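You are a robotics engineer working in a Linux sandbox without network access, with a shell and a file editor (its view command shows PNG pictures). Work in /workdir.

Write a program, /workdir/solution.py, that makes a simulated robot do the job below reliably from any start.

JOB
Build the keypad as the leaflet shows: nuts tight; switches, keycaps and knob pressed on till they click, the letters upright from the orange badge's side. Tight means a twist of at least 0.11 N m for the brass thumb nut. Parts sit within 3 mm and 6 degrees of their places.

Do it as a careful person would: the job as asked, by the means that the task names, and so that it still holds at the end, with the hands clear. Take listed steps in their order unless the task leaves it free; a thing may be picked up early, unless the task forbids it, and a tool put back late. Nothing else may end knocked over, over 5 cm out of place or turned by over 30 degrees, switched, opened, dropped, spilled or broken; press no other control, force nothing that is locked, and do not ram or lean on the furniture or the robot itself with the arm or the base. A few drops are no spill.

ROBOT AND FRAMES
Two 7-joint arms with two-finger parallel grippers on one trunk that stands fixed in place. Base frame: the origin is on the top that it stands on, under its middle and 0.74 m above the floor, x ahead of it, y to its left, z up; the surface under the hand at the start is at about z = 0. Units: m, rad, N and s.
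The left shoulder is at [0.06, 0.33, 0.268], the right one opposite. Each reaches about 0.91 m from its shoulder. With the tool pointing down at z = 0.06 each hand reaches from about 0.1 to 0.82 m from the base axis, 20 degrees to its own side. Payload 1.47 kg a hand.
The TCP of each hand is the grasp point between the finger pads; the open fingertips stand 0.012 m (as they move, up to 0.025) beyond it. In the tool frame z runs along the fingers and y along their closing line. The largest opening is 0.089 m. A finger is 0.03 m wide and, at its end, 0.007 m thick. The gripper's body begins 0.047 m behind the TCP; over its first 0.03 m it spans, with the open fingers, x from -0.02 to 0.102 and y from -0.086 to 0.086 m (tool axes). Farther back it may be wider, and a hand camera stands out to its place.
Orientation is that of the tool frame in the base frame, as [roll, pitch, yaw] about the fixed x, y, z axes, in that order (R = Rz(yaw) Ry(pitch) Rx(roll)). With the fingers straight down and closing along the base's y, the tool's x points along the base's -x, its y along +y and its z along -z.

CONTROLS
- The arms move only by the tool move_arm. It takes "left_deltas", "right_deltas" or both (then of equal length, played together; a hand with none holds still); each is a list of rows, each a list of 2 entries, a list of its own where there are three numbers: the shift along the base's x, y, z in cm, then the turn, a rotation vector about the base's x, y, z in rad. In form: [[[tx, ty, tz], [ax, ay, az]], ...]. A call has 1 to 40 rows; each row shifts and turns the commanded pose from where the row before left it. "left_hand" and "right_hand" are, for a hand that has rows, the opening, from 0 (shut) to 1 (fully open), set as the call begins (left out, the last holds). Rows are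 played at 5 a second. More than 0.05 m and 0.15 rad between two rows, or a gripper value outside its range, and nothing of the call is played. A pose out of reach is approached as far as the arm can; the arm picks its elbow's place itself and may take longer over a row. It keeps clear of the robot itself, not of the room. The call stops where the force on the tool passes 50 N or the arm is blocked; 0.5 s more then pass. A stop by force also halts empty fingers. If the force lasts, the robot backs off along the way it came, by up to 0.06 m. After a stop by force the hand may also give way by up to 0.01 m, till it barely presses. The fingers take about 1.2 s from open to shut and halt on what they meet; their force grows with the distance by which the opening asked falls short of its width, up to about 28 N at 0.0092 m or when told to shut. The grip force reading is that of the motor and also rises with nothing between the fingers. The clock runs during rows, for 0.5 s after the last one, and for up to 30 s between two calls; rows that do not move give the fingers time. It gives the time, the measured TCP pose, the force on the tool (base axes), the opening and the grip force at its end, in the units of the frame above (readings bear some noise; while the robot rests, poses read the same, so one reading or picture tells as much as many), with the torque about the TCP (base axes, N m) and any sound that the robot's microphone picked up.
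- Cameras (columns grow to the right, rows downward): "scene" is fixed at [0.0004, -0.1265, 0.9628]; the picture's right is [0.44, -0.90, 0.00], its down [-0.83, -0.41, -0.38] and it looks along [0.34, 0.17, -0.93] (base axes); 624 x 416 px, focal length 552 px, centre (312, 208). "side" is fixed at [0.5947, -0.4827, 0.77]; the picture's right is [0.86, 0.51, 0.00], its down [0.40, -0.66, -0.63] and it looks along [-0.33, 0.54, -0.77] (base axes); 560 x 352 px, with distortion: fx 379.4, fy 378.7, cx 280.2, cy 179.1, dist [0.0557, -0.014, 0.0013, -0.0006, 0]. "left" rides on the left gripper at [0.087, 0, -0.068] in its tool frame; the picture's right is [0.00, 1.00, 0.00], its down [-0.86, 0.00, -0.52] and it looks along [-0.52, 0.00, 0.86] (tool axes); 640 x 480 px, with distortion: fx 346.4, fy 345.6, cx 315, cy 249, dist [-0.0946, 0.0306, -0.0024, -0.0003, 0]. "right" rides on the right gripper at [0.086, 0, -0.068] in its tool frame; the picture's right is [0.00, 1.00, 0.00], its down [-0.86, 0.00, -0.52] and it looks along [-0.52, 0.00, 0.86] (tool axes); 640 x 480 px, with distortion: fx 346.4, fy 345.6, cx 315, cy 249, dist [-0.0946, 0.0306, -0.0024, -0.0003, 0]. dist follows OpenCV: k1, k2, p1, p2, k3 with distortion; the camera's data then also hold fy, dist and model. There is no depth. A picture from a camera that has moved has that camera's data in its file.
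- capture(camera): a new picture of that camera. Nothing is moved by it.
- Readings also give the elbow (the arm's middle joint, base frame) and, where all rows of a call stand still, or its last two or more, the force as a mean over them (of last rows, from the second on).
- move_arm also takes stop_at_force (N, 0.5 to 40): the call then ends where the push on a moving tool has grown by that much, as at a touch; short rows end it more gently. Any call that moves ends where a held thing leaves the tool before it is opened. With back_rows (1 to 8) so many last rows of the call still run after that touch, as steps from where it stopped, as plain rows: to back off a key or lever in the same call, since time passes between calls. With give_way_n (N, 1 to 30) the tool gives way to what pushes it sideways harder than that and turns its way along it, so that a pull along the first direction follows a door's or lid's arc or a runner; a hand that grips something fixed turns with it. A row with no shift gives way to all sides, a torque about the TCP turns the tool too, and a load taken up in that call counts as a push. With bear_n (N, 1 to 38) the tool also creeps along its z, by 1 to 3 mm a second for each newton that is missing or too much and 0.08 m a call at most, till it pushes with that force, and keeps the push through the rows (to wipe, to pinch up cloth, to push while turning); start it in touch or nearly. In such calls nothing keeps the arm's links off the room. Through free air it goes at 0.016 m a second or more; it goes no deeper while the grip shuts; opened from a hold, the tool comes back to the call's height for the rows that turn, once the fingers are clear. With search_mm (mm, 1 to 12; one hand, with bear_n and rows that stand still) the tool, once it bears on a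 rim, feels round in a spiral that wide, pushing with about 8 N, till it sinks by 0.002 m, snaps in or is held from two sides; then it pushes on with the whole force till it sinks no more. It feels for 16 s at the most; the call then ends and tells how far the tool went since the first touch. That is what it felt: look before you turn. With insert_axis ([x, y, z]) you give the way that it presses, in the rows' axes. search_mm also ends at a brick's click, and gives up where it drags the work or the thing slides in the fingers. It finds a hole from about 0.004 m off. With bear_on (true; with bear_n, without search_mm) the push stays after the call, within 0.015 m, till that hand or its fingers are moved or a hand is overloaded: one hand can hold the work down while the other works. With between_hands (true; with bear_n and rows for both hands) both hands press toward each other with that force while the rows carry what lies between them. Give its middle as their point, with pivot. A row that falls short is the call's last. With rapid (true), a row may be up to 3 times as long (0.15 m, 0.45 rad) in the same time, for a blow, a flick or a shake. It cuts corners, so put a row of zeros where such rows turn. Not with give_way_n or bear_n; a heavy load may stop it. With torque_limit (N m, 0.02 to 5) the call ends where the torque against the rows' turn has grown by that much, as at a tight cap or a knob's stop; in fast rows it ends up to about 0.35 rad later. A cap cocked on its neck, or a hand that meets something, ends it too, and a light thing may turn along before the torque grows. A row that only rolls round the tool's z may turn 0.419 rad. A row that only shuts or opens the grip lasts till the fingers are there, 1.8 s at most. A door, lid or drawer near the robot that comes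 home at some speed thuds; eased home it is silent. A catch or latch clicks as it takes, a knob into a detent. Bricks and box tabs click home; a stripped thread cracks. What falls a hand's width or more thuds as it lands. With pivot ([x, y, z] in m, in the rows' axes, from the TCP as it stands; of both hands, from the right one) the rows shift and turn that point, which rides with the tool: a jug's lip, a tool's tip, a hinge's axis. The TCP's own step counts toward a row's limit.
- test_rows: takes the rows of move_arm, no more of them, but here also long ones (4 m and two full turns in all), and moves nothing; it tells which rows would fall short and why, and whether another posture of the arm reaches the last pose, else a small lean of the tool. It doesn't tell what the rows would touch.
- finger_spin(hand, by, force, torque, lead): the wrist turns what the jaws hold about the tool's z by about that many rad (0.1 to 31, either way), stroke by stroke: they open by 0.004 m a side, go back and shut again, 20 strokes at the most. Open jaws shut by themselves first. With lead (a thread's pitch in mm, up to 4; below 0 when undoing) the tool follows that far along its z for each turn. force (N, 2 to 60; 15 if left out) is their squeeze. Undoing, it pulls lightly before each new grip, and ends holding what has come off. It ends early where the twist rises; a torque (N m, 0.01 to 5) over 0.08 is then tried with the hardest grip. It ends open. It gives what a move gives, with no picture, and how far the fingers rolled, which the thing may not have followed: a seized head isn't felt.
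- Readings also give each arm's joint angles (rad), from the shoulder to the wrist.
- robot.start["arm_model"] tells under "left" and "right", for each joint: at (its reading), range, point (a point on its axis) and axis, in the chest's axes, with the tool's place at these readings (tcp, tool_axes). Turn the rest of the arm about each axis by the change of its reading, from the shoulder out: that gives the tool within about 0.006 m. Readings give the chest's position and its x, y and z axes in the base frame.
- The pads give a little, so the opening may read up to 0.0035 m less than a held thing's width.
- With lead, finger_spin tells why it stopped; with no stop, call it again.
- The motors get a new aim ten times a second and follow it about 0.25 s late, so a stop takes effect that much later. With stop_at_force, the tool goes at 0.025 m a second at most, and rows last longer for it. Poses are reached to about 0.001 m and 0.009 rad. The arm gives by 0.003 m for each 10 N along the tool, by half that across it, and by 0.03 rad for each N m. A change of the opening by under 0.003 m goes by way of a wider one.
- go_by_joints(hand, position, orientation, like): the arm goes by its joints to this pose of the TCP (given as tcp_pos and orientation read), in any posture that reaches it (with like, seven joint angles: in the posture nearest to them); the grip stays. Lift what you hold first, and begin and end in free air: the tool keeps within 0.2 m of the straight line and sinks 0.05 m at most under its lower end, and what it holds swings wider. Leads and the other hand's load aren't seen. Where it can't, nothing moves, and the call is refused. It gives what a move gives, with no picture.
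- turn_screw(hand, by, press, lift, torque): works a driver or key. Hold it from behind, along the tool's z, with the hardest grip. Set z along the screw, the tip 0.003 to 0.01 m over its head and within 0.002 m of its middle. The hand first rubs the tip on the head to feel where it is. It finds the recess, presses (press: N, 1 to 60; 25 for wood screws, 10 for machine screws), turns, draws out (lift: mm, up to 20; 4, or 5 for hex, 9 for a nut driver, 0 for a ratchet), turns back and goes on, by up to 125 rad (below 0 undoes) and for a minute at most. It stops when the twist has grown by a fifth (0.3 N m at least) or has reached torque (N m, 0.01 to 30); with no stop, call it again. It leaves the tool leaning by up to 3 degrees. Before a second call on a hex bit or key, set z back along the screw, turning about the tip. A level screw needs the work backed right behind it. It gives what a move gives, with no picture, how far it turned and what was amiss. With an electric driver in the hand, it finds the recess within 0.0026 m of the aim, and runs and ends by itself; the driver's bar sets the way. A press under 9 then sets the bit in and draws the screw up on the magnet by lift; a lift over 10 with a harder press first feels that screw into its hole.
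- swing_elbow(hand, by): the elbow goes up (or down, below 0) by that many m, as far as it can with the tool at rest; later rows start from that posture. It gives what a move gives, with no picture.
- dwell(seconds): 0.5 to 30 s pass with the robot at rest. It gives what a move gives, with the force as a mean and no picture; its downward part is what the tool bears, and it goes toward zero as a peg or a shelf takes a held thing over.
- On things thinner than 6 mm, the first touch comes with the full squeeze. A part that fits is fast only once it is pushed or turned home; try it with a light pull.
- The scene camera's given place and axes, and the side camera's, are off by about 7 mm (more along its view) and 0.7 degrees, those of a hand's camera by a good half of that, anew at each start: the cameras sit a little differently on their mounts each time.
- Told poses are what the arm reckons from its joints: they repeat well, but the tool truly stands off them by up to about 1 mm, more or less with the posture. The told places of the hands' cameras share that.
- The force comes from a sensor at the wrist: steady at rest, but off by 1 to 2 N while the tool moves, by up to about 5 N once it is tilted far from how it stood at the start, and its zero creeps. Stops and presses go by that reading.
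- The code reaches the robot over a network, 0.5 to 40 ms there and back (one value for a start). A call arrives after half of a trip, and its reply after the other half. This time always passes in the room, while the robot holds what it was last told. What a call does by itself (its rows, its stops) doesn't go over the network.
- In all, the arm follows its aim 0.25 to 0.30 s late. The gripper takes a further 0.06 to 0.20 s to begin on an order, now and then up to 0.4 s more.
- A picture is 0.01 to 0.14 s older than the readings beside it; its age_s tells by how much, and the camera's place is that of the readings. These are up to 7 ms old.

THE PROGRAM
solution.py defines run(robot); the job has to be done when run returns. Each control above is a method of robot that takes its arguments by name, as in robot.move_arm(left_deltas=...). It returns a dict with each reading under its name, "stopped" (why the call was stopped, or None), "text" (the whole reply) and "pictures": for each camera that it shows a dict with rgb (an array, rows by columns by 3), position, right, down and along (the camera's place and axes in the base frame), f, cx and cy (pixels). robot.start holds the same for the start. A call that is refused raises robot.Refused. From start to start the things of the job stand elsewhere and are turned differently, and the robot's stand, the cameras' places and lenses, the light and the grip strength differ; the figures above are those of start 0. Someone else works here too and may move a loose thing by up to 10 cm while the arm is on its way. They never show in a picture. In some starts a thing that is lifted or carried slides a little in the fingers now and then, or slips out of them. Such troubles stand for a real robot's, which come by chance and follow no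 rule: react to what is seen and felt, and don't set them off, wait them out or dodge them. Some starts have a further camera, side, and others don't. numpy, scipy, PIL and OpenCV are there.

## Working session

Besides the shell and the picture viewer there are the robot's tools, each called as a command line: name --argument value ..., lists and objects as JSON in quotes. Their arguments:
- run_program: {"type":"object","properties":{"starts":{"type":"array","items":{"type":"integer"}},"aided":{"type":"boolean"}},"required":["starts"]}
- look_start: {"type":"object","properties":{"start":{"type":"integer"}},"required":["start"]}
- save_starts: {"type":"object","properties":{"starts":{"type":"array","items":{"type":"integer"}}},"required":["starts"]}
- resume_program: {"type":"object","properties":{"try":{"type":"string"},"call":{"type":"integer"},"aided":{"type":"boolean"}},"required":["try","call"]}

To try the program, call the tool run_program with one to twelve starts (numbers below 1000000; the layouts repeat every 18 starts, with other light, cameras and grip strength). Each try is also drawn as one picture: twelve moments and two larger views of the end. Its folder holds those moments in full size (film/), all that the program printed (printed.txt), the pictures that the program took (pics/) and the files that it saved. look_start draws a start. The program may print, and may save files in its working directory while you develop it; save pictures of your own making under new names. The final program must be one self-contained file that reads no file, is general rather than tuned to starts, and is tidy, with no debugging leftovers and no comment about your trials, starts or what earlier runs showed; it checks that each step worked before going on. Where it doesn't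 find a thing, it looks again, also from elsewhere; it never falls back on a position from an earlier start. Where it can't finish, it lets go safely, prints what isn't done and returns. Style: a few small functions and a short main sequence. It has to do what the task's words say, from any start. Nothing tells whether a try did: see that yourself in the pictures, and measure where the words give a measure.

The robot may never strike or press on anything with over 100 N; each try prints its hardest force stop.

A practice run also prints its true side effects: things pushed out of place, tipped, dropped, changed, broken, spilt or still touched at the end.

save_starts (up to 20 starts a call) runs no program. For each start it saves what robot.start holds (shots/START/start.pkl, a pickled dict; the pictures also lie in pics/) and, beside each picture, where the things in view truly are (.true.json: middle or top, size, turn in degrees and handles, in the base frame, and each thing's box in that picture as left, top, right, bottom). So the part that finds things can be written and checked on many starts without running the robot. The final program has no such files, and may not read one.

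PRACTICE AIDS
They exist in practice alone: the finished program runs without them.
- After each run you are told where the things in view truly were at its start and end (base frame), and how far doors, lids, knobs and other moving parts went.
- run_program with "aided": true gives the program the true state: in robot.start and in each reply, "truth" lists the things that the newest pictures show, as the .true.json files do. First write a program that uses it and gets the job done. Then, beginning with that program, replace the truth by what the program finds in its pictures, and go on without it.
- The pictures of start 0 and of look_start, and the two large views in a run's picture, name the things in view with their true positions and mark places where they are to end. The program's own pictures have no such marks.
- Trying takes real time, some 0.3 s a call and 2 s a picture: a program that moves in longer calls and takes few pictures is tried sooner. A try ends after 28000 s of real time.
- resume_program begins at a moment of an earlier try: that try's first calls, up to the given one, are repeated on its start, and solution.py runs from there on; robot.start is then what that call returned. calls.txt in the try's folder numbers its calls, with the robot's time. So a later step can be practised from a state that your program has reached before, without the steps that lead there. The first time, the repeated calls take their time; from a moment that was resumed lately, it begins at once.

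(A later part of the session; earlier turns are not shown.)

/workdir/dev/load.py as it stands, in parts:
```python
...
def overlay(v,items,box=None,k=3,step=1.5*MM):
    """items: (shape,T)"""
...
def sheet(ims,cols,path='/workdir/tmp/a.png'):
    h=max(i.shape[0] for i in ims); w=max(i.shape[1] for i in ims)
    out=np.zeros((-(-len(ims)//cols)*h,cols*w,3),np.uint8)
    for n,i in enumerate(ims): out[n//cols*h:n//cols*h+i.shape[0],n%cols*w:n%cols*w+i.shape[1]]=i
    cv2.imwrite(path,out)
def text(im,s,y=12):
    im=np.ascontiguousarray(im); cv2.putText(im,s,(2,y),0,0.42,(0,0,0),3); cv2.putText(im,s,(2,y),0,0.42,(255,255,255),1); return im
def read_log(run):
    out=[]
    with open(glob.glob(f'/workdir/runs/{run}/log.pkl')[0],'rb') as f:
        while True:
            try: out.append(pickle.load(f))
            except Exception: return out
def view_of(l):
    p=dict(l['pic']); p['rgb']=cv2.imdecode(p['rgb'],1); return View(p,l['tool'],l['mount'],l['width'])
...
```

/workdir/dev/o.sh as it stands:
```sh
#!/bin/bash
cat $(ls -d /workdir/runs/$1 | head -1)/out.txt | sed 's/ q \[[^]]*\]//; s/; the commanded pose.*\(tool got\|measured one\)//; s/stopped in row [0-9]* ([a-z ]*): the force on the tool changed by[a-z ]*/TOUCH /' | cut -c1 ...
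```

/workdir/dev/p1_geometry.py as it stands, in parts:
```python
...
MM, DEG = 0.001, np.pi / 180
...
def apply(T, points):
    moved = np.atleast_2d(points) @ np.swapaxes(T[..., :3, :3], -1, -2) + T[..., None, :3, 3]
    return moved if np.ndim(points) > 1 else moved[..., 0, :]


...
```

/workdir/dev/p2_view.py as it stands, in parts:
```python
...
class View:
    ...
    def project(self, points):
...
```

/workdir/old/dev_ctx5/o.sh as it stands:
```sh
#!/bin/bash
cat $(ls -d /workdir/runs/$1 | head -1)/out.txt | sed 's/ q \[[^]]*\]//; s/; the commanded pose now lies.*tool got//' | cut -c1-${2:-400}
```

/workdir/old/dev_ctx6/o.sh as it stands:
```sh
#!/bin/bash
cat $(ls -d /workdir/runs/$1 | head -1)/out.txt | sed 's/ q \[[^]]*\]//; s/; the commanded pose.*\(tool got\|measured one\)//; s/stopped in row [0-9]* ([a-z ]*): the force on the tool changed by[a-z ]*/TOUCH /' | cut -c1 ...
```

run_program --starts '[36,37,38,39,41,42,43,44,46,47]' --aided true

```text
start 36: the program ran to its end; ended at 431 s after 388 calls; force stops 0; side effects: none; picture: runs/020_start36/film.png
truly, at the start (base frame, m): keypad base middle [0.315, 0.05, 0.022], turned -90.0 degrees; foam strip middle [0.413, 0.12, 0.019], turned -90.0 degrees; keypad circuit board middle [0.234, -0.191, 0.018], turned 1.0 degrees; switch plate middle [0.335, 0.288, 0.02], turned 0.0 degrees; brass thumb nut middle [0.419, -0.02, 0.014], turned -96.0 degrees; brass thumb nut middle [0.263, 0.384, 0.006], turned 135.0 degrees; key switch middle [0.234, 0.054, 0.016], turned 123.0 degrees; key switch middle [0.269, 0.065, 0.016], turned 92.0 degrees; key switch middle [0.261, -0.139, 0.016], turned -160.0 degrees; key switch middle [0.397, -0.17, 0.016], turned 176.0 degrees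; key switch middle [0.348, -0.081, 0.016], turned -16.0 degrees; red keycap middle [0.128, 0.092, 0.006], turned 30.0 degrees; green keycap middle [0.49, -0.207, 0.006], turned 161.0 degrees; yellow keycap middle [0.168, 0.017, 0.006], turned -139.0 degrees; blue keycap middle [0.237, -0.011, 0.014], turned -90.0 degrees; white keycap middle [0.21, -0.142, 0.014], turned 117.0 degrees
truly, at the end (base frame, m): keypad base middle [0.315, 0.05, 0.022], turned -90.0 degrees; foam strip middle [0.315, 0.05, 0.021], turned -90.0 degrees; keypad circuit board middle [0.315, 0.051, 0.033], turned -90.0 degrees; switch plate middle [0.315, 0.05, 0.027], turned -90.0 degrees; brass thumb nut middle [0.321, 0.137, 0.035], turned -73.0 degrees; brass thumb nut middle [0.181, 0.366, 0.006], turned 122.0 degrees; key switch middle [0.234, 0.054, 0.016], turned 123.0 degrees; key switch middle [0.269, 0.065, 0.016], turned 92.0 degrees; key switch middle [0.261, -0.139, 0.016], turned -160.0 degrees; key switch middle [0.397, -0.17, 0.016], turned 176.0 degrees; key switch middle [0.348, -0.081, 0.016], turned -16.0 degrees; red keycap middle [0.128, 0.092, 0.006], turned 30.0 degrees; green keycap middle [0.49, -0.207, 0.006], turned 161.0 degrees; yellow keycap middle [0.168, 0.017, 0.006], turned -139.0 degrees; blue keycap middle [0.237, -0.011, 0.014], turned -90.0 degrees; white keycap middle [0.21, -0.142, 0.014], turned 117.0 degrees

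start 37: the program ran to its end; ended at 723 s after 323 calls; force stops 1, the hardest at 52 N; side effects: none; picture: runs/020_start37/film.png
truly, at the start (base frame, m): keypad base middle [0.271, -0.022, 0.022], turned -159.0 degrees; foam strip middle [0.413, 0.12, 0.019], turned -90.0 degrees; keypad circuit board middle [0.413, -0.1, 0.027], turned -90.0 degrees; switch plate middle [0.335, 0.288, 0.02], turned 0.0 degrees; brass thumb nut middle [0.147, 0.194, 0.006], turned 110.0 degrees; brass thumb nut middle [0.235, 0.215, 0.014], turned 73.0 degrees; key switch middle [0.18, 0.274, 0.007], turned 159.0 degrees; key switch middle [0.135, 0.081, 0.008], turned -162.0 degrees; key switch middle [0.151, 0.352, 0.008], turned 106.0 degrees; key switch middle [0.255, -0.3, 0.008], turned 19.0 degrees; key switch middle [0.324, -0.159, 0.016], turned 18.0 degrees; red keycap middle [0.193, -0.157, 0.011], turned 125.0 degrees; green keycap middle [0.259, 0.077, 0.014], turned -16.0 degrees; yellow keycap middle [0.132, -0.19, 0.006], turned -134.0 degrees; blue keycap middle [0.256, -0.212, 0.014], turned -123.0 degrees; white keycap middle [0.294, -0.294, 0.006], turned 95.0 degrees
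truly, at the end (base frame, m): keypad base middle [0.28, 0.06, 0.026], turned -110.0 degrees; foam strip middle [0.28, 0.06, 0.026], turned -110.0 degrees; keypad circuit board middle [0.283, 0.059, 0.037], turned -110.0 degrees; switch plate middle [0.281, 0.059, 0.031], turned -110.0 degrees; brass thumb nut middle [0.259, -0.025, 0.038], turned 142.0 degrees; brass thumb nut middle [0.319, 0.138, 0.037], turned 79.0 degrees; key switch middle [0.18, 0.274, 0.007], turned 159.0 degrees; key switch middle [0.135, 0.081, 0.008], turned -162.0 degrees; key switch middle [0.151, 0.352, 0.008], turned 106.0 degrees; key switch middle [0.255, -0.3, 0.008], turned 19.0 degrees; key switch middle [0.324, -0.159, 0.016], turned 18.0 degrees; red keycap middle [0.192, -0.156, 0.011], turned 125.0 degrees; green keycap middle [0.255, 0.08, 0.014], turned -18.0 degrees; yellow keycap middle [0.132, -0.19, 0.006], turned -134.0 degrees; blue keycap middle [0.256, -0.212, 0.014], turned -123.0 degrees; white keycap middle [0.294, -0.294, 0.006], turned 95.0 degrees

start 38: the program ran to its end; ended at 636 s after 469 calls; force stops 0; side effects: none; picture: runs/020_start38/film.png
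truly, at the start (base frame, m): keypad base middle [0.315, 0.05, 0.022], turned -90.0 degrees; foam strip middle [0.413, 0.12, 0.019], turned -90.0 degrees; keypad circuit board middle [0.347, -0.11, 0.018], turned 3.0 degrees; switch plate middle [0.335, 0.288, 0.02], turned 0.0 degrees; brass thumb nut middle [0.193, -0.087, 0.008], turned -83.0 degrees; brass thumb nut middle [0.166, 0.045, 0.006], turned -21.0 degrees; key switch middle [0.205, 0.358, 0.008], turned -32.0 degrees; key switch middle [0.451, 0.372, 0.008], turned 69.0 degrees; key switch middle [0.256, -0.197, 0.016], turned -149.0 degrees; key switch middle [0.166, -0.243, 0.008], turned 25.0 degrees; key switch middle [0.169, 0.22, 0.008], turned -117.0 degrees; red keycap middle [0.15, -0.102, 0.006], turned -124.0 degrees; green keycap middle [0.271, -0.158, 0.014], turned 122.0 degrees; yellow keycap middle [0.185, -0.009, 0.006], turned 106.0 degrees; blue keycap middle [0.122, 0.195, 0.006], turned 47.0 degrees; white keycap middle [0.206, 0.058, 0.014], turned 58.0 degrees
truly, at the end (base frame, m): keypad base middle [0.314, 0.051, 0.022], turned -90.0 degrees; foam strip middle [0.314, 0.05, 0.021], turned -90.0 degrees; keypad circuit board middle [0.314, 0.05, 0.033], turned -90.0 degrees; switch plate middle [0.314, 0.051, 0.027], turned -90.0 degrees; brass thumb nut middle [0.321, -0.036, 0.035], turned -47.0 degrees; brass thumb nut middle [0.321, 0.138, 0.035], turned -10.0 degrees; key switch middle [0.205, 0.358, 0.008], turned -32.0 degrees; key switch middle [0.451, 0.372, 0.008], turned 69.0 degrees; key switch middle [0.256, -0.197, 0.016], turned -149.0 degrees; key switch middle [0.166, -0.243, 0.008], turned 25.0 degrees; key switch middle [0.169, 0.22, 0.008], turned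 -117.0 degrees; red keycap middle [0.15, -0.102, 0.006], turned -124.0 degrees; green keycap middle [0.271, -0.158, 0.014], turned 122.0 degrees; yellow keycap middle [0.185, -0.009, 0.006], turned 106.0 degrees; blue keycap middle [0.122, 0.195, 0.006], turned 47.0 degrees; white keycap middle [0.206, 0.058, 0.014], turned 58.0 degrees

start 39: the program ran to its end; ended at 951 s after 676 calls; force stops 0; side effects: none; picture: runs/020_start39/film.png
truly, at the start (base frame, m): keypad base middle [0.295, -0.101, 0.022], turned 81.0 degrees; foam strip middle [0.413, -0.03, 0.019], turned -90.0 degrees; keypad circuit board middle [0.413, -0.25, 0.027], turned -90.0 degrees; switch plate middle [0.335, 0.138, 0.02], turned 0.0 degrees; brass thumb nut middle [0.118, -0.03, 0.006], turned 66.0 degrees; brass thumb nut middle [0.078, -0.022, 0.006], turned 117.0 degrees; key switch middle [0.139, 0.013, 0.008], turned -91.0 degrees; key switch middle [0.271, 0.074, 0.016], turned 33.0 degrees; key switch middle [0.474, 0.195, 0.008], turned -41.0 degrees; key switch middle [0.217, -0.306, 0.016], turned -161.0 degrees; key switch middle [0.21, 0.051, 0.016], turned -117.0 degrees; red keycap middle [0.368, -0.107, 0.014], turned -165.0 degrees; green keycap middle [0.208, -0.261, 0.014], turned 119.0 degrees; yellow keycap middle [0.215, -0.116, 0.014], turned 142.0 degrees; blue keycap middle [0.213, -0.183, 0.014], turned -7.0 degrees; white keycap middle [0.143, -0.201, 0.006], turned -12.0 degrees
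truly, at the end (base frame, m): keypad base middle [0.293, -0.098, 0.022], turned 81.0 degrees; foam strip middle [0.294, -0.098, 0.021], turned 81.0 degrees; keypad circuit board middle [0.293, -0.098, 0.033], turned 81.0 degrees; switch plate middle [0.293, -0.097, 0.027], turned 81.0 degrees; brass thumb nut middle [0.273, -0.182, 0.035], turned 66.0 degrees; brass thumb nut middle [0.3, -0.011, 0.035], turned -154.0 degrees; key switch middle [0.294, -0.092, 0.033], turned 171.0 degrees; key switch middle [0.291, -0.113, 0.033], turned -9.0 degrees; key switch middle [0.298, -0.072, 0.033], turned 81.0 degrees; key switch middle [0.284, -0.154, 0.033], turned 171.0 degrees; key switch middle [0.288, -0.134, 0.033], turned 81.0 degrees; red keycap middle [0.284, -0.154, 0.043], turned 80.0 degrees; green keycap middle [0.288, -0.134, 0.043], turned 81.0 degrees; yellow keycap middle [0.291, -0.113, 0.043], turned 81.0 degrees; blue keycap middle [0.294, -0.092, 0.043], turned 81.0 degrees; white keycap middle [0.143, -0.201, 0.006], turned -12.0 degrees

start 41: the program ran to its end; ended at 1428 s after 837 calls; force stops 0; side effects: none; picture: runs/020_start41/film.png
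truly, at the start (base frame, m): keypad base middle [0.1, -0.155, 0.018], turned 113.0 degrees; foam strip middle [0.363, -0.03, 0.019], turned -90.0 degrees; keypad circuit board middle [0.291, -0.338, 0.018], turned 3.0 degrees; switch plate middle [0.285, 0.138, 0.02], turned 0.0 degrees; brass thumb nut middle [0.088, -0.024, 0.006], turned 95.0 degrees; brass thumb nut middle [0.262, -0.015, 0.014], turned -74.0 degrees; key switch middle [0.142, 0.052, 0.012], turned 137.0 degrees; key switch middle [0.281, 0.19, 0.008], turned 69.0 degrees; key switch middle [0.302, -0.194, 0.016], turned -106.0 degrees; key switch middle [0.102, 0.058, 0.008], turned 39.0 degrees; key switch middle [0.266, -0.052, 0.016], turned -59.0 degrees; red keycap middle [0.149, -0.451, 0.006], turned 23.0 degrees; green keycap middle [0.243, -0.09, 0.014], turned 43.0 degrees; yellow keycap middle [0.282, -0.371, 0.014], turned -19.0 degrees; blue keycap middle [0.221, 0.001, 0.014], turned 159.0 degrees; white keycap middle [0.269, -0.141, 0.014], turned -149.0 degrees
truly, at the end (base frame, m): keypad base middle [0.283, 0.236, 0.014], turned 1.0 degrees; foam strip middle [0.283, 0.235, 0.013], turned 1.0 degrees; keypad circuit board middle [0.283, 0.236, 0.025], turned 1.0 degrees; switch plate middle [0.283, 0.236, 0.019], turned 1.0 degrees; brass thumb nut middle [0.37, 0.245, 0.027], turned -178.0 degrees; brass thumb nut middle [0.196, 0.241, 0.027], turned 45.0 degrees; key switch middle [0.225, 0.235, 0.025], turned -179.0 degrees; key switch middle [0.267, 0.236, 0.025], turned 92.0 degrees; key switch middle [0.309, 0.237, 0.025], turned -179.0 degrees; key switch middle [0.246, 0.235, 0.025], turned 1.0 degrees; key switch middle [0.288, 0.236, 0.025], turned 2.0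 degrees; red keycap middle [0.226, 0.235, 0.037], turned 1.0 degrees; green keycap middle [0.246, 0.235, 0.035], turned 1.0 degrees; yellow keycap middle [0.267, 0.236, 0.035], turned 2.0 degrees; blue keycap middle [0.288, 0.236, 0.035], turned 2.0 degrees; white keycap middle [0.309, 0.237, 0.035], turned 1.0 degrees

start 42: the program ran to its end; ended at 961 s after 455 calls; force stops 0; side effects: none; picture: runs/020_start42/film.png
truly, at the start (base frame, m): keypad base middle [0.315, -0.05, 0.022], turned -90.0 degrees; foam strip middle [0.413, 0.02, 0.019], turned -90.0 degrees; keypad circuit board middle [0.281, -0.336, 0.017], turned -40.0 degrees; switch plate middle [0.335, 0.188, 0.02], turned 0.0 degrees; brass thumb nut middle [0.195, 0.242, 0.006], turned -123.0 degrees; brass thumb nut middle [0.172, -0.054, 0.006], turned -144.0 degrees; key switch middle [0.271, 0.074, 0.016], turned 144.0 degrees; key switch middle [0.138, 0.03, 0.008], turned -9.0 degrees; key switch middle [0.077, 0.093, 0.008], turned -139.0 degrees; key switch middle [0.213, -0.191, 0.016], turned 98.0 degrees; key switch middle [0.189, -0.103, 0.008], turned 19.0 degrees; red keycap middle [0.291, -0.216, 0.014], turned -25.0 degrees; green keycap middle [0.366, -0.119, 0.014], turned -173.0 degrees; yellow keycap middle [0.376, -0.166, 0.014], turned -104.0 degrees; blue keycap middle [0.123, -0.034, 0.006], turned -104.0 degrees; white keycap middle [0.232, -0.112, 0.014], turned -171.0 degrees
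truly, at the end (base frame, m): keypad base middle [0.315, -0.049, 0.022], turned -90.0 degrees; foam strip middle [0.315, -0.048, 0.021], turned -90.0 degrees; keypad circuit board middle [0.314, -0.048, 0.033], turned -90.0 degrees; switch plate middle [0.314, -0.049, 0.027], turned -90.0 degrees; brass thumb nut middle [0.321, -0.136, 0.035], turned -106.0 degrees; brass thumb nut middle [0.322, 0.038, 0.035], turned -136.0 degrees; key switch middle [0.314, 0.009, 0.033], turned 90.0 degrees; key switch middle [0.314, -0.033, 0.033], turned 180.0 degrees; key switch middle [0.314, -0.075, 0.033], turned 180.0 degrees; key switch middle [0.314, -0.054, 0.033], turned -91.0 degrees; key switch middle [0.314, -0.012, 0.033], turned 179.0 degrees; red keycap middle [0.314, 0.009, 0.043], turned -90.0 degrees; green keycap middle [0.314, -0.012, 0.043], turned -91.0 degrees; yellow keycap middle [0.314, -0.033, 0.043], turned -91.0 degrees; blue keycap middle [0.314, -0.054, 0.043], turned -90.0 degrees; white keycap middle [0.314, -0.075, 0.043], turned -91.0 degrees

start 43: the program ran to its end; ended at 1011 s after 483 calls; force stops 0; side effects: none; picture: runs/020_start43/film.png
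truly, at the start (base frame, m): keypad base middle [0.33, -0.057, 0.022], turned -104.0 degrees; foam strip middle [0.413, 0.02, 0.019], turned -90.0 degrees; keypad circuit board middle [0.413, -0.2, 0.027], turned -90.0 degrees; switch plate middle [0.335, 0.188, 0.02], turned 0.0 degrees; brass thumb nut middle [0.137, -0.076, 0.006], turned 63.0 degrees; brass thumb nut middle [0.154, 0.138, 0.006], turned -125.0 degrees; key switch middle [0.167, -0.003, 0.008], turned -83.0 degrees; key switch middle [0.312, 0.083, 0.016], turned 24.0 degrees; key switch middle [0.179, 0.164, 0.007], turned -82.0 degrees; key switch middle [0.32, 0.306, 0.008], turned 84.0 degrees; key switch middle [0.127, -0.03, 0.008], turned 35.0 degrees; red keycap middle [0.269, -0.314, 0.014], turned -164.0 degrees; green keycap middle [0.237, -0.136, 0.014], turned 16.0 degrees; yellow keycap middle [0.202, -0.232, 0.014], turned -10.0 degrees; blue keycap middle [0.319, -0.351, 0.006], turned -102.0 degrees; white keycap middle [0.34, -0.254, 0.014], turned 130.0 degrees
truly, at the end (base frame, m): keypad base middle [0.33, -0.058, 0.022], turned -104.0 degrees; foam strip middle [0.33, -0.057, 0.021], turned -104.0 degrees; keypad circuit board middle [0.33, -0.058, 0.033], turned -104.0 degrees; switch plate middle [0.33, -0.058, 0.027], turned -104.0 degrees; brass thumb nut middle [0.316, -0.144, 0.035], turned 92.0 degrees; brass thumb nut middle [0.358, 0.025, 0.035], turned -66.0 degrees; key switch middle [0.339, -0.022, 0.033], turned -104.0 degrees; key switch middle [0.345, -0.002, 0.033], turned -15.0 degrees; key switch middle [0.329, -0.063, 0.033], turned 76.0 degrees; key switch middle [0.324, -0.083, 0.033], turned 77.0 degrees; key switch middle [0.334, -0.042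, 0.033], turned -14.0 degrees; red keycap middle [0.345, -0.002, 0.043], turned -104.0 degrees; green keycap middle [0.339, -0.022, 0.045], turned -105.0 degrees; yellow keycap middle [0.334, -0.042, 0.043], turned -104.0 degrees; blue keycap middle [0.329, -0.063, 0.043], turned -104.0 degrees; white keycap middle [0.324, -0.083, 0.043], turned -104.0 degrees

start 44: the program ran to its end; ended at 789 s after 605 calls; force stops 0; side effects: none; picture: runs/020_start44/film.png
truly, at the start (base frame, m): keypad base middle [0.265, 0.0, 0.022], turned -90.0 degrees; foam strip middle [0.363, 0.07, 0.019], turned -90.0 degrees; keypad circuit board middle [0.363, -0.15, 0.027], turned -90.0 degrees; switch plate middle [0.285, 0.238, 0.02], turned 0.0 degrees; brass thumb nut middle [0.319, -0.018, 0.014], turned -88.0 degrees; brass thumb nut middle [0.183, -0.069, 0.014], turned 7.0 degrees; key switch middle [0.139, -0.038, 0.009], turned 49.0 degrees; key switch middle [0.051, -0.161, 0.008], turned -47.0 degrees; key switch middle [0.106, 0.001, 0.008], turned -48.0 degrees; key switch middle [0.19, -0.134, 0.016], turned 132.0 degrees; key switch middle [0.135, 0.164, 0.007], turned 92.0 degrees; red keycap middle [0.202, 0.075, 0.014], turned 16.0 degrees; green keycap middle [0.161, -0.244, 0.014], turned -163.0 degrees; yellow keycap middle [0.074, -0.2, 0.006], turned 134.0 degrees; blue keycap middle [0.305, -0.141, 0.014], turned 30.0 degrees; white keycap middle [0.109, 0.052, 0.006], turned 126.0 degrees
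truly, at the end (base frame, m): keypad base middle [0.264, 0.0, 0.022], turned -90.0 degrees; foam strip middle [0.264, -0.001, 0.021], turned -90.0 degrees; keypad circuit board middle [0.264, 0.0, 0.033], turned -91.0 degrees; switch plate middle [0.264, -0.001, 0.027], turned -91.0 degrees; brass thumb nut middle [0.272, 0.087, 0.035], turned 107.0 degrees; brass thumb nut middle [0.27, -0.087, 0.035], turned 15.0 degrees; key switch middle [0.264, 0.057, 0.033], turned -1.0 degrees; key switch middle [0.051, -0.161, 0.008], turned -47.0 degrees; key switch middle [0.264, 0.036, 0.033], turned -90.0 degrees; key switch middle [0.264, 0.015, 0.033], turned 179.0 degrees; key switch middle [0.264, -0.006, 0.033], turned -91.0 degrees; red keycap middle [0.202, 0.075, 0.014], turned 16.0 degrees; green keycap middle [0.161, -0.244, 0.014], turned -163.0 degrees; yellow keycap middle [0.074, -0.2, 0.006], turned 134.0 degrees; blue keycap middle [0.305, -0.141, 0.014], turned 30.0 degrees; white keycap middle [0.109, 0.052, 0.006], turned 126.0 degrees

start 46: the program ran to its end; ended at 700 s after 585 calls; force stops 0; side effects: none; picture: runs/020_start46/film.png
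truly, at the start (base frame, m): keypad base middle [0.271, -0.024, 0.021], turned 12.0 degrees; foam strip middle [0.413, -0.03, 0.019], turned -90.0 degrees; keypad circuit board middle [0.234, -0.373, 0.018], turned -145.0 degrees; switch plate middle [0.335, 0.138, 0.02], turned 0.0 degrees; brass thumb nut middle [0.176, 0.161, 0.006], turned -74.0 degrees; brass thumb nut middle [0.067, 0.081, 0.006], turned -78.0 degrees; key switch middle [0.36, 0.191, 0.009], turned 63.0 degrees; key switch middle [0.213, -0.218, 0.016], turned 174.0 degrees; key switch middle [0.409, 0.275, 0.008], turned 40.0 degrees; key switch middle [0.178, 0.086, 0.007], turned 172.0 degrees; key switch middle [0.09, -0.021, 0.008], turned -172.0 degrees; red keycap middle [0.217, -0.437, 0.006], turned 111.0 degrees; green keycap middle [0.463, -0.437, 0.006], turned 38.0 degrees; yellow keycap middle [0.336, -0.151, 0.014], turned -120.0 degrees; blue keycap middle [0.365, -0.277, 0.014], turned -175.0 degrees; white keycap middle [0.14, -0.01, 0.006], turned -158.0 degrees
truly, at the end (base frame, m): keypad base middle [0.269, -0.03, 0.022], turned 90.0 degrees; foam strip middle [0.269, -0.03, 0.022], turned 90.0 degrees; keypad circuit board middle [0.234, -0.373, 0.018], turned -145.0 degrees; switch plate middle [0.335, 0.138, 0.02], turned 0.0 degrees; brass thumb nut middle [0.176, 0.161, 0.006], turned -74.0 degrees; brass thumb nut middle [0.067, 0.081, 0.006], turned -78.0 degrees; key switch middle [0.36, 0.191, 0.009], turned 62.0 degrees; key switch middle [0.341, 0.05, 0.016], turned 90.0 degrees; key switch middle [0.409, 0.275, 0.008], turned 40.0 degrees; key switch middle [0.178, 0.086, 0.007], turned 172.0 degrees; key switch middle [0.09, -0.021, 0.008], turned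 -172.0 degrees; red keycap middle [0.359, -0.02, 0.014], turned 120.0 degrees; green keycap middle [0.401, -0.14, 0.014], turned 0.0 degrees; yellow keycap middle [0.33, -0.17, 0.014], turned -90.0 degrees; blue keycap middle [0.35, -0.09, 0.014], turned -180.0 degrees; white keycap middle [0.14, -0.01, 0.006], turned -158.0 degrees

start 47: the program ran to its end; ended at 1093 s after 520 calls; force stops 0; side effects: none; picture: runs/020_start47/film.png
truly, at the start (base frame, m): keypad base middle [0.296, -0.101, 0.022], turned 88.0 degrees; foam strip middle [0.413, 0.02, 0.019], turned -90.0 degrees; keypad circuit board middle [0.38, -0.248, 0.023], turned -92.0 degrees; switch plate middle [0.335, 0.188, 0.02], turned 0.0 degrees; brass thumb nut middle [0.363, -0.081, 0.014], turned -14.0 degrees; brass thumb nut middle [0.101, -0.021, 0.006], turned 79.0 degrees; key switch middle [0.231, -0.16, 0.016], turned 36.0 degrees; key switch middle [0.223, 0.0, 0.016], turned 92.0 degrees; key switch middle [0.179, 0.045, 0.007], turned -1.0 degrees; key switch middle [0.212, -0.255, 0.016], turned 162.0 degrees; key switch middle [0.154, -0.011, 0.008], turned 124.0 degrees; red keycap middle [0.34, -0.344, 0.006], turned -126.0 degrees; green keycap middle [0.166, -0.132, 0.006], turned 19.0 degrees; yellow keycap middle [0.233, -0.292, 0.014], turned 137.0 degrees; blue keycap middle [0.29, -0.32, 0.014], turned 137.0 degrees; white keycap middle [0.125, -0.142, 0.006], turned -28.0 degrees
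truly, at the end (base frame, m): keypad base middle [0.294, -0.101, 0.022], turned 87.0 degrees; foam strip middle [0.294, -0.101, 0.021], turned 87.0 degrees; keypad circuit board middle [0.294, -0.101, 0.033], turned 87.0 degrees; switch plate middle [0.294, -0.101, 0.027], turned 87.0 degrees; brass thumb nut middle [0.283, -0.188, 0.035], turned 11.0 degrees; brass thumb nut middle [0.291, -0.014, 0.035], turned 102.0 degrees; key switch middle [0.291, -0.159, 0.033], turned 88.0 degrees; key switch middle [0.293, -0.117, 0.033], turned 177.0 degrees; key switch middle [0.295, -0.075, 0.033], turned -3.0 degrees; key switch middle [0.292, -0.138, 0.033], turned 87.0 degrees; key switch middle [0.294, -0.096, 0.033], turned -3.0 degrees; red keycap middle [0.291, -0.159, 0.043], turned 87.0 degrees; green keycap middle [0.292, -0.138, 0.043], turned 87.0 degrees; yellow keycap middle [0.293, -0.117, 0.043], turned 87.0 degrees; blue keycap middle [0.294, -0.096, 0.043], turned 87.0 degrees; white keycap middle [0.295, -0.076, 0.045], turned 88.0 degrees
```

```bash
cd /workdir; cat > dev/s.sh <<'E'
#!/bin/bash
# one-screen summary of a batch
for d in /workdir/runs/$1*; do echo "## $(basename $d) $(grep -c '^== STEP' $d/out.txt) steps; $(grep -E '^END' $d/out.txt)"; grep -E '^(== STEP|Trying|Stopped|The keypad|Traceback|[A-Za-z]*Error| SHIFT)' $d/out.txt | awk '/^== STEP/{s=$3; next} /^ SHIFT/{print s": shift "$2; next} {sub(/Trying again: /,""); print s": "$0}' | uniq -c | sed 's/^ *1 //; s/^ *\([0-9]*\) /\1x /' | cut -c1-${2:-90} | head -${3:-14} | tr '\n' '|'; echo; done
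E
chmod +x dev/s.sh; dev/s.sh 020
```

```text
## 020_start36 5 steps; END calls 388 t 885 cpu 34 MB 235
nut: the nut is not where it was seen.|19x nut: the right arm finds no way to where it is needed.|nut: Stopped: the nut could not be fitted. Not done: nut, switch, switch, switch, switch, |
## 020_start37 5 steps; END calls 323 t 1400 cpu 36 MB 235
foam: shift base|nut: shift nut|nut: the nut does not sit in its place.|nut: the right arm was stopped: stopped (right hand): the held thing left the tool; the co|nut: the nut is not where it was seen.|nut: shift nut|3x nut: the nut met something on its way down.|nut: the right arm was stopped: stopped (right hand): the held thing left the tool; the co|12x nut: the nut met something on its way down.|nut: Stopped: the nut could not be fitted. Not done: nut, switch, switch, switch, switch, |
## 020_start38 6 steps; END calls 469 t 1407 cpu 28 MB 233
foam: the left arm finds no way to where it is needed.|nut: shift nut|20x switch: the right arm finds no way to where it is needed.|switch: Stopped: the switch could not be fitted. Not done: switch, switch, switch, switch,|
## 020_start39 15 steps; END calls 676 t 1923 cpu 45 MB 233
2x nut: shift nut|20x white: the left arm finds no way to where it is needed.|white: Stopped: the white could not be fitted. Not done: white, knob|
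## 020_start41 16 steps; END calls 837 t 3050 cpu 63 MB 229
6x foam: the left arm finds no way to where it is needed.|foam: shift base|nut: shift nut|nut: the nut no longer lies as it did.|nut: shift nut|nut: the nut no longer lies as it did.|nut: shift nut|nut: the nut did not come tight.|2x switch: shift switch|switch: the switch does not sit in its place.|switch: shift switch|switch: the base no longer lies as it did.|switch: the switch does not sit in its place.|switch: shift switch|
## 020_start42 16 steps; END calls 455 t 1976 cpu 36 MB 229
switch: shift switch|blue: shift blue|knob: The keypad is built.|
## 020_start43 16 steps; END calls 483 t 2075 cpu 38 MB 233
3x switch: shift switch|knob: The keypad is built.|
## 020_start44 10 steps; END calls 605 t 1599 cpu 41 MB 233
switch: shift switch|switch: the fingers met something on their way to the switch.|3x switch: shift switch|20x switch: the left arm finds no way to where it is needed.|switch: Stopped: the switch could not be fitted. Not done: switch, red, green, yellow, blu|
## 020_start46 2 steps; END calls 585 t 1111 cpu 47 MB 229
foam: shift base|3x circuit: the left arm finds no way to where it is needed.|circuit: shift circuit|circuit: the left arm finds no way to where it is needed.|circuit: shift circuit|circuit: the left arm finds no way to where it is needed.|10x circuit: shift circuit|circuit: the left arm finds no way to where it is needed.|3x circuit: shift circuit|circuit: Stopped: the circuit could not be fitted. Not done: circuit, plate, nut, nut, swi|
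## 020_start47 16 steps; END calls 520 t 2212 cpu 40 MB 229
nut: shift nut|nut: the nut did not come tight.|switch: shift switch|red: shift red|knob: shift knob|knob: The keypad is built.|
```

```bash
cd /workdir; for s in 39 41 42 43 44 47; do echo "## $s"; dev/o.sh 020_start$s 300 | awk '/^== STEP/{k=$3} /^    #/{a[n++]=$0} /FASTEN press_on/{ line=k":"$4">"$6; for(i=n-4;i<n;i++){ if(a[i]~/force=7|ear_n|force=16|force=5/){ t=(a[i]~/force=7/)?"d":(a[i]~/ear_n/)?"s":(a[i]~/force=16/)?"p":"pull"; line=line" "t (a[i]~/heard/?"!":"") } } printf "%s %s| ", line, $7}'; echo; done
```

```text
## 39
switch:9.7>-0.4 d! True| switch:10.1>-0.5 d s p! True| switch:10.4>-0.4 d! True| switch:9.9>-0.6 d! True| switch:10.4>-0.2 d! True| red:9.5>-1.2 d s p! True| green:10.6>-1.5 d s! True| yellow:9.5>-0.5 d s! True| blue:10.3>-0.5 d s! True| 
## 41
switch:10.1>0.4 d! True| switch:9.7>0.3 d! True| switch:10.5>0.1 d s! True| switch:10.1>0.6 d s! True| switch:10.1>0.2 d s! True| switch:9.7>0.8 d! True| switch:10.0>1.0 d s! True| red:9.4>0.1 d! True| green:10.1>-0.9 d s! True| yellow:9.5>-0.6 d s! True| blue:10.0>-0.4 d s p! True| white:9.7>-0.5 d s! True| knob:10.5>1.6 d s! True| 
## 42
switch:9.7>0.0 d! True| switch:10.0>-0.5 d! True| switch:10.0>-0.4 d s! True| switch:10.0>-0.6 d s! True| switch:10.1>-0.4 d s! True| red:9.6>-0.9 d s! True| green:9.5>-0.9 d s! True| yellow:9.5>-1.0 d s! True| blue:10.4>-0.5 d s! True| white:9.4>-0.8 d s! True| knob:9.8>1.0 d! True| 
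## 43
switch:10.1>0.4 d! True| switch:10.4>1.1 d! True| switch:10.2>0.7 d s! True| switch:10.5>-0.9 d! True| switch:10.5>0.5 d! True| red:9.4>-0.9 d s! True| green:9.9>-0.6 d! True| yellow:9.8>-0.5 d s! True| blue:9.5>-1.3 d s! True| white:10.2>-1.0 d! True| knob:10.3>1.2 d! True| 
## 44
switch:10.5>-0.0 d! True| switch:10.2>0.3 d! True| switch:10.0>2.3 d! True| switch:9.8>0.5 d! True| 
## 47
switch:10.2>-0.6 d! True| switch:10.0>-0.2 d! True| switch:10.1>-0.1 d! True| switch:10.5>0.0 d! True| switch:9.4>-0.6 d! True| red:9.6>-0.1 d s! True| green:9.4>-1.3 d s! True| yellow:9.8>-1.1 d s! True| blue:10.3>-1.3 d s! True| white:10.2>1.8 d! True| knob:10.0>0.4 d s! True| 
```

```bash
cd /workdir; dev/o.sh 020_start43 330 | awk '/^== STEP green/{p=1} /^== STEP yellow/{p=0} p' | tail -14 | sed 's/stopped in row.*as much as w*/TOUCH/';  dev/o.sh 020_start47 330 | awk '/^== STEP white/{p=1} /^== STEP knob/{p=0} p' | tail -14
```

```text
  follow green pic 94 share 0.81 moved [-0.5 -0.1  0.1] [ 0.  -0.  -0.2] ERR [-0.8 -0.2 -1.2] dy -0.4 true tilt 0
    #368 mo r [ 240.8 -135.1   33.1] y-164 l-0 _hand=0.07 F[ 0.2 -0.3  0.3] Tz 0.02 w 18.1 t 843/1751/33  
    #369 mo r [ 240.9 -134.8   83.5] y-164 l-0 force=18 F[ 0.2 -0.1 -0.1] Tz 0.02 w 18.1 t 845/1757/33  
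    #370 go r [338.7 -27.  114. ] y76 l-1  F[ 0.2 -0.3 -0.3] Tz 0.01 w 18.1 t 848/1762/33  
  bring green pic 95 share 0.92 moved [ 0.   0.  -0.1] [-0.   0.1 -0. ] ERR [-0.   0.7 -1.3] dy 0.1 true tilt 0
  bring base pic 95 share 0.79 moved [ 0.6 -0.7 -0.2] [ 0.1 -0.2  0.2] ERR [-0.2 -0.3 -0.5] dy 0.1 true tilt 0
    #372 mo r [337.4 -27.5 114.2] y76 l-0  F[ 0.2 -0.4  0. ] Tz 0.02 w 18.1 t 850/1766/33  
    #373 mo r [337.6 -27.   73.8] y76 l-0  F[ 0.2 -0.2 -0.2] Tz 0.02 w 18.1 t 852/1770/33  
    #374 mo r [337.7 -26.3  63.3] y76 l-0 force=7 F[1.2 2.7 0.1] Tz 0.02 w 18.1 t 855/1778/33 TOUCH ['heard: snap']
 FASTEN press_on gap 9.9 -> -0.6 True
    #375 mo r [337.4 -27.5  63.5] y76 l-0 _hand=0.282 F[ 0.5 -0.3 -0.3] Tz 0.02 w 25.1 t 856/1781/33  
    #376 mo r [337.1 -27.6 113.3] y76 l-0 force=18 F[ 0.2 -0.3 -0.3] Tz 0.02 w 25.1 t 859/1784/33  
    #377 mo r [337.1 -27.6 113.2] y76 l-0 _hand=1.0 F[ 0.2 -0.2 -0.3] Tz 0.01 w 88.3 t 861/1786/33  
  confirm green pic 96 share 0.78 moved [ 0.1 -0.   0.7] [-0.3  1.1  0.4] ERR [-0.4 -0.7 -0.7] dy 0.5 true tilt 0
    #458 mo l [ 128.1 -144.5   26.1] y-29 l0 _hand=0.07 F[ 0.1  0.5 -1.1] Tz 0.02 w 18.0 t 1008/2076/37  
    #459 mo l [ 128.3 -143.5   76.5] y-29 l0 force=18 F[ 0.4  0.2 -1.3] Tz 0.02 w 18.0 t 1010/2080/37  
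    #460 go l [295.6 -70.7 113.4] y87 l0  F[ 0.4  0.1 -1.4] Tz 0.01 w 18.0 t 1013/2085/37  
  bring white pic 117 share 0.93 moved [-0.1  0.  -0.1] [ 0.  -0.2 -0.1] ERR [ 0.3  0.5 -0.9] dy -0.1 true tilt 0
  bring base pic 117 share 0.84 moved [-1.1 -0.2 -0.2] [-0.1  0.1  0.2] ERR [-0.4 -1.2 -0.3] dy 0.3 true tilt 0
    #462 mo l [295.3 -72.7 114.1] y87 l0  F[ 0.3  0.1 -0.9] Tz 0.01 w 18.0 t 1014/2089/37  
    #463 mo l [294.9 -72.   73.3] y87 l-0  F[ 0.5  0.6 -1.3] Tz 0.03 w 18.0 t 1016/2093/37  
    #464 mo l [295.2 -72.3  74.1] y87 l1  F[ 0.7  0.2 -1. ] Tz 0.01 w 18.0 t 1018/2095/37  
    #465 mo l [295.3 -71.7  65.7] y87 l1 force=7 F[ 0.4  0.4 -0.8] Tz 0.02 w 18.0 t 1021/2103/37 TOUCH ['heard: snap']
 FASTEN press_on gap 10.2 -> 1.8 True
    #466 mo l [295.3 -71.7  65.7] y87 l1 _hand=0.281 F[ 0.4 -0.1 -1.3] Tz 0.02 w 25.2 t 1022/2105/37  
    #467 mo l [295.6 -71.6 116. ] y88 l1 force=18 F[ 0.4  0.3 -1.7] Tz 0.01 w 25.2 t 1025/2107/37  
    #468 mo l [295.6 -71.6 115.9] y87 l1 _hand=1.0 F[ 0.3  0.3 -1.6] Tz 0.02 w 88.8 t 1027/2108/37  
  confirm white pic 118 share 0.87 moved [-0.1 -0.1  1.6] [-0.4 -0.3  0.4] ERR [-0.1 -0.3  0.2] dy -0.3 true tilt 0
```

```bash
cd /workdir; ls runs/020_start47/film; python3 - <<'E'
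import sys; sys.path.insert(0,'/workdir/dev')
from load import *
ims=[]
for run in ('020_start47','020_start43','020_start41'):
    L=read_log(run)
    l=[l for l in L if l['tag']=='confirm'][-1]; v=view_of(l)
    B=[T for k,T in l['things'] if k=='base'][0]
    c=v.project(apply(B,np.array([0,0,30])*MM))
    ims.append(text(overlay(v,[],(0,max(0,c[1]-130),640,max(0,c[1]-130)+260),k=1),run))
    for t in l['truth']:
        if 'keycap' in t['name'] or 'switch' in t['name']: print(run,t['name'],np.array(t['centre'])*1e3,t.get('size'),t['tilt'],t['yaw'])
sheet(ims,1)
E
```

```text
00_0s.png
01_27s.png
02_54s.png
03_84s.png
04_113s.png
05_146s.png
06_184s.png
07_356s.png
08_518s.png
09_714s.png
10_885s.png
11_1093s.png
020_start47 switch plate [ 294. -101.   27.] [0.196, 0.042, 0.005] 0 87.0
020_start47 key switch [ 291. -159.   33.] [0.016, 0.016, 0.016] 0 88.0
020_start47 key switch [ 293. -117.   33.] [0.016, 0.016, 0.016] 0 177.0
020_start47 key switch [295. -75.  33.] [0.016, 0.016, 0.016] 0 -3.0
020_start47 key switch [ 292. -138.   33.] [0.016, 0.016, 0.016] 0 87.0
020_start47 key switch [294. -96.  33.] [0.016, 0.016, 0.016] 0 -3.0
020_start47 red keycap [ 291. -159.   43.] [0.018, 0.018, 0.012] 0 87.0
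020_start47 green keycap [ 292. -138.   43.] [0.018, 0.018, 0.012] 0 87.0
020_start47 yellow keycap [ 293. -117.   43.] [0.018, 0.018, 0.012] 0 87.0
020_start47 blue keycap [294. -96.  43.] [0.018, 0.018, 0.012] 0 87.0
020_start47 white keycap [295. -76.  45.] [0.018, 0.018, 0.012] 0 88.0
020_start43 switch plate [330. -58.  27.] [0.196, 0.042, 0.005] 0 -104.0
020_start43 key switch [339. -22.  33.] [0.016, 0.016, 0.016] 0 -104.0
020_start43 key switch [345.  -2.  33.] [0.016, 0.016, 0.016] 0 -15.0
020_start43 key switch [329. -63.  33.] [0.016, 0.016, 0.016] 0 76.0
020_start43 key switch [324. -83.  33.] [0.016, 0.016, 0.016] 0 77.0
020_start43 key switch [334. -42.  33.] [0.016, 0.016, 0.016] 0 -14.0
020_start43 red keycap [345.  -2.  43.] [0.018, 0.018, 0.012] 0 -104.0
020_start43 green keycap [339. -22.  45.] [0.018, 0.018, 0.012] 0 -105.0
020_start43 yellow keycap [334. -42.  43.] [0.018, 0.018, 0.012] 0 -104.0
020_start43 blue keycap [329. -63.  43.] [0.018, 0.018, 0.012] 0 -104.0
020_start43 white keycap [324. -83.  43.] [0.018, 0.018, 0.012] 0 -104.0
020_start41 switch plate [283. 236.  19.] [0.196, 0.042, 0.005] 0 1.0
020_start41 key switch [225. 235.  25.] [0.016, 0.016, 0.016] 0 -179.0
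020_start41 key switch [267. 236.  25.] [0.016, 0.016, 0.016] 0 92.0
020_start41 key switch [309. 237.  25.] [0.016, 0.016, 0.016] 0 -179.0
020_start41 key switch [246. 235.  25.] [0.016, 0.016, 0.016] 0 1.0
020_start41 key switch [288. 236.  25.] [0.016, 0.016, 0.016] 0 2.0
020_start41 red keycap [226. 235.  37.] [0.018, 0.018, 0.012] 0 1.0
020_start41 green keycap [246. 235.  35.] [0.018, 0.018, 0.012] 0 1.0
020_start41 yellow keycap [267. 236.  35.] [0.018, 0.018, 0.012] 0 2.0
020_start41 blue keycap [288. 236.  35.] [0.018, 0.018, 0.012] 0 2.0
020_start41 white keycap [309. 237.  35.] [0.018, 0.018, 0.012] 0 1.0
```

View /workdir/tmp/a.png

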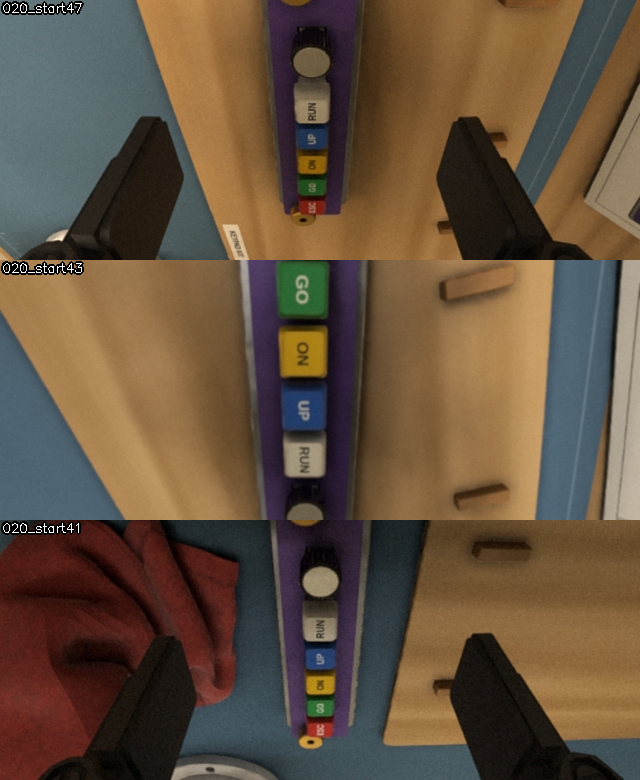

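```bash
cd /workdir; for s in 36 38 39 44 41 46; do echo "## $s"; grep -n -m1 -B5 -A3 'finds no way' runs/020_start$s/out.txt | cut -c1-330; grep -c REFUSED runs/020_start$s/out.txt; done; grep -h REFUSED runs/020_*/out.txt | sed 's/.*\] //' | sort | uniq -c
```

```text
## 36
172-    #180 go r [ 476.6 -105.8  301.9] y-102 l0  F[ 0.  -0.5  0.7] Tz 0.02 w 88.8 q [0.33, -0.02, 0.16, 1.85, 0.01, 1.31, -0.87] t 407/822/29  
173-    #181 go_by_joints r REFUSED [192.2 382.3  62.3] [1.39, 1.33, 0.0, 0.4, 0.0, 1.41, -2.8] it found no way there; nothing moved
174-    #182 go_by_joints r REFUSED [172.6 362.9  84.4] [1.41, 1.02, 0.0, 0.9, -0.0, 1.22, 0.89] it found no way there; nothing moved
175-    #183 go_by_joints r REFUSED [172.3 367.3  84.4] [1.41, 1.05, 0.0, 0.84, -0.0, 1.25, 1.41] it found no way there; nothing moved
176-    #184 go_by_joints r REFUSED [175.1 359.2  84.4] [1.41, 1.0, 0.0, 0.94, -0.0, 1.2, 0.36] it found no way there; nothing moved
177:Trying again: the right arm finds no way to where it is needed.
178-    #185 go_by_joints r REFUSED [169.2 349.   62.3] [1.41, 0.96, 0.0, 1.07, -0.0, 1.11, 0.36] it found no way there; nothing moved
179-    #186 go_by_joints r REFUSED [192.9 341.3  49.1] [1.38, 0.96, 0.0, 1.11, -0.0, 1.07, -0.72] it found no way there; nothing moved
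180-    #187 go_by_joints r REFUSED [203.4 350.7  49.1] [1.36, 1.02, 0.0, 1.0, -0.0, 1.12, -1.25] it found no way there; nothing moved
210
## 38
1-    #1 go r [ 269.8 -440.3  269.3] y-45 l0  F[ 0.3  0.1 -0.1] Tz 0.0 w 89.0 q [-0.42, -0.86, -0.04, 2.6, -0.03, 1.4, -2.8] t 2/3/1  
2-== STEP foam call 1 t 3
3-    #2 mo l [409.3 315.1 357.4] y-0 l-0 force=18 F[-0.1  0.1  0. ] Tz 0.0 w 89.0 q [1.35, -0.82, -0.82, 2.04, -0.57, 1.7, -2.51] t 5/5/1  
4:Trying again: the left arm finds no way to where it is needed.
5-    #3 mo l [408.8 315.3 407.6] y-0 l-0 force=18 F[ 0.   0.1 -0.4] Tz -0.01 w 89.0 q [1.37, -0.74, -0.79, 1.88, -0.52, 1.81, -2.54] t 7/8/1  
6-    #4 go l [311.1  89.1 269.4] y0 l0  F[ 0.  -0.3  0.1] Tz 0.0 w 89.0 q [0.77, -0.44, 0.0, 2.34, -0.0, 1.24, -2.38] t 9/11/1  
7-    #5 mo l [310.8  89.3 269.7] y0 l0 _hand=0.247 F[-0.2  0.5  0. ] Tz 0.0 w 22.1 q [0.77, -0.44, 0.0, 2.34, -0.0, 1.24, -2.38] t 11/12/1  
233
## 39
448-    #416 go_by_joints l REFUSED [ 153.8 -219.5   70.2] [1.4, 0.49, 0.0, 1.86, 0.0, 0.79, -2.79] it found no way there; nothing moved
449-    #417 go_by_joints l REFUSED [ 122.  -199.2   70.2] [1.45, 0.42, 0.0, 1.97, 0.0, 0.75, 1.45] it found no way there; nothing moved
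450-    #418 go_by_joints l REFUSED [ 124.4 -210.2   70.2] [1.45, 0.45, 0.0, 1.92, 0.0, 0.77, 1.98] it found no way there; nothing moved
451-    #419 go_by_joints l REFUSED [ 132.  -218.5   70.2] [1.44, 0.47, 0.0, 1.88, 0.0, 0.78, 2.49] it found no way there; nothing moved
452-    #420 go_by_joints l REFUSED [ 142.8 -221.9   70.2] [1.42, 0.49, 0.0, 1.86, 0.0, 0.79, 2.99] it found no way there; nothing moved
453:Trying again: the left arm finds no way to where it is needed.
454-    #421 go_by_joints l REFUSED [ 130.2 -174.8   56.9] [1.43, 0.38, 0.0, 2.08, 0.0, 0.68, 0.39] it found no way there; nothing moved
455-    #422 go l [ 169.8 -186.2   57.1] y30 l-0  F[0.3 0.  0.5] Tz -0.01 w 88.8 q [1.32, 0.43, 0.04, 2.0, -0.03, 0.71, -1.24] t 912/1813/38  
456-    #424 go_by_joints l REFUSED [ 119.3 -185.    56.9] [1.46, 0.4, 0.0, 2.04, 0.0, 0.7, 0.93] it found no way there; nothing moved
231
## 44
373-    #352 go_by_joints l REFUSED [  33.5 -155.    62.6] [1.63, 0.3, 0.0, 2.17, -0.0, 0.66, 1.63] it found no way there; nothing moved
374-    #353 go_by_joints l REFUSED [  34.2 -165.7   62.6] [1.62, 0.33, 0.0, 2.13, -0.0, 0.68, 2.15] it found no way there; nothing moved
375-    #354 go_by_joints l REFUSED [  40.1 -174.5   62.6] [1.61, 0.36, 0.0, 2.1, -0.0, 0.69, 2.66] it found no way there; nothing moved
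376-    #355 go_by_joints l REFUSED [  54.4 -168.4   84.6] [1.58, 0.29, 0.0, 2.11, -0.0, 0.74, -2.61] it found no way there; nothing moved
377-    #356 go_by_joints l REFUSED [  45.2 -155.    84.6] [1.6, 0.26, 0.0, 2.17, -0.0, 0.72, 1.6] it found no way there; nothing moved
378:Trying again: the left arm finds no way to where it is needed.
379-    #357 go l [  70.7 -137.3   48.9] y60 l-0  F[ 0.1  0.3 -0.3] Tz -0.01 w 88.7 q [1.5, 0.29, 0.05, 2.25, -0.02, 0.61, -0.53] t 758/1496/33  
380-    #359 go_by_joints l REFUSED [  28.1 -169.2   49.3] [1.63, 0.37, 0.0, 2.12, -0.0, 0.65, 2.16] it found no way there; nothing moved
381-    #360 go_by_joints l REFUSED [  26.4 -155.    49.3] [1.64, 0.34, 0.0, 2.18, -0.0, 0.63, 1.64] it found no way there; nothing moved
234
## 41
26-    #38 go_by_joints l REFUSED [ 108.3 -148.4  135.2] [1.47, 0.15, 0.0, 2.14, 0.0, 0.85, 2.52] it found no way there; nothing moved
27-    #39 go_by_joints l REFUSED [  91.3 -165.7  135.2] [1.51, 0.2, 0.0, 2.08, 0.0, 0.87, -0.59] it found no way there; nothing moved
28-    #40 go_by_joints l REFUSED [  88.1 -160.2  135.2] [1.51, 0.18, 0.0, 2.1, 0.0, 0.86, -1.1] it found no way there; nothing moved
29-    #41 go_by_joints l REFUSED [  88.1 -154.   135.2] [1.51, 0.16, 0.0, 2.12, 0.0, 0.85, -1.63] it found no way there; nothing moved
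30-    #42 go_by_joints l REFUSED [  91.2 -148.5  135.2] [1.51, 0.15, 0.0, 2.14, 0.0, 0.85, -2.16] it found no way there; nothing moved
31:Trying again: the left arm finds no way to where it is needed.
32-    #43 go_by_joints l REFUSED [ 103.  -168.7  135.2] [1.48, 0.21, 0.0, 2.06, 0.0, 0.87, 0.44] it found no way there; nothing moved
33-    #44 go_by_joints l REFUSED [ 111.5 -153.8  135.2] [1.46, 0.17, 0.0, 2.12, 0.0, 0.86, 1.99] it found no way there; nothing moved
34-    #45 go_by_joints l REFUSED [  91.3 -165.7  135.2] [1.51, 0.2, 0.0, 2.08, 0.0, 0.87, -0.59] it found no way there; nothing moved
148
## 46
88-    #95 go_by_joints l REFUSED [ 221.4 -363.   136.6] [1.34, 1.11, 0.0, 0.59, 0.0, 1.44, -2.32] it found no way there; nothing moved
89-    #96 go_by_joints l REFUSED [ 227.9 -357.7  136.6] [1.33, 1.06, 0.0, 0.68, 0.0, 1.4, -2.86] it found no way there; nothing moved
90-    #97 go_by_joints l REFUSED [ 249.8 -349.2  158.7] [1.3, 1.05, 0.0, 0.64, 0.0, 1.45, 2.35] it found no way there; nothing moved
91-    #98 go_by_joints l REFUSED [ 236.1 -344.7  158.7] [1.32, 0.96, 0.0, 0.79, 0.0, 1.39, 2.89] it found no way there; nothing moved
92-    #99 go_by_joints l REFUSED [ 211.2 -357.1  158.7] [1.35, 1.03, 0.0, 0.68, 0.0, 1.43, -2.31] it found no way there; nothing moved
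93:Trying again: the left arm finds no way to where it is needed.
94-    #100 go_by_joints l REFUSED [ 231.4 -363.8  123.4] [1.33, 1.15, 0.0, 0.56, 0.0, 1.43, -2.86] it found no way there; nothing moved
95-    #101 go_by_joints l REFUSED [ 227.5 -366.5  123.4] [1.33, 1.2, 0.0, 0.46, 0.0, 1.48, -2.33] it found no way there; nothing moved
96-    #102 go_by_joints l REFUSED [ 236.1 -363.4  123.4] [1.32, 1.17, 0.0, 0.52, 0.0, 1.45, 2.89] it found no way there; nothing moved
165
   1268 it found no way there; nothing moved
```

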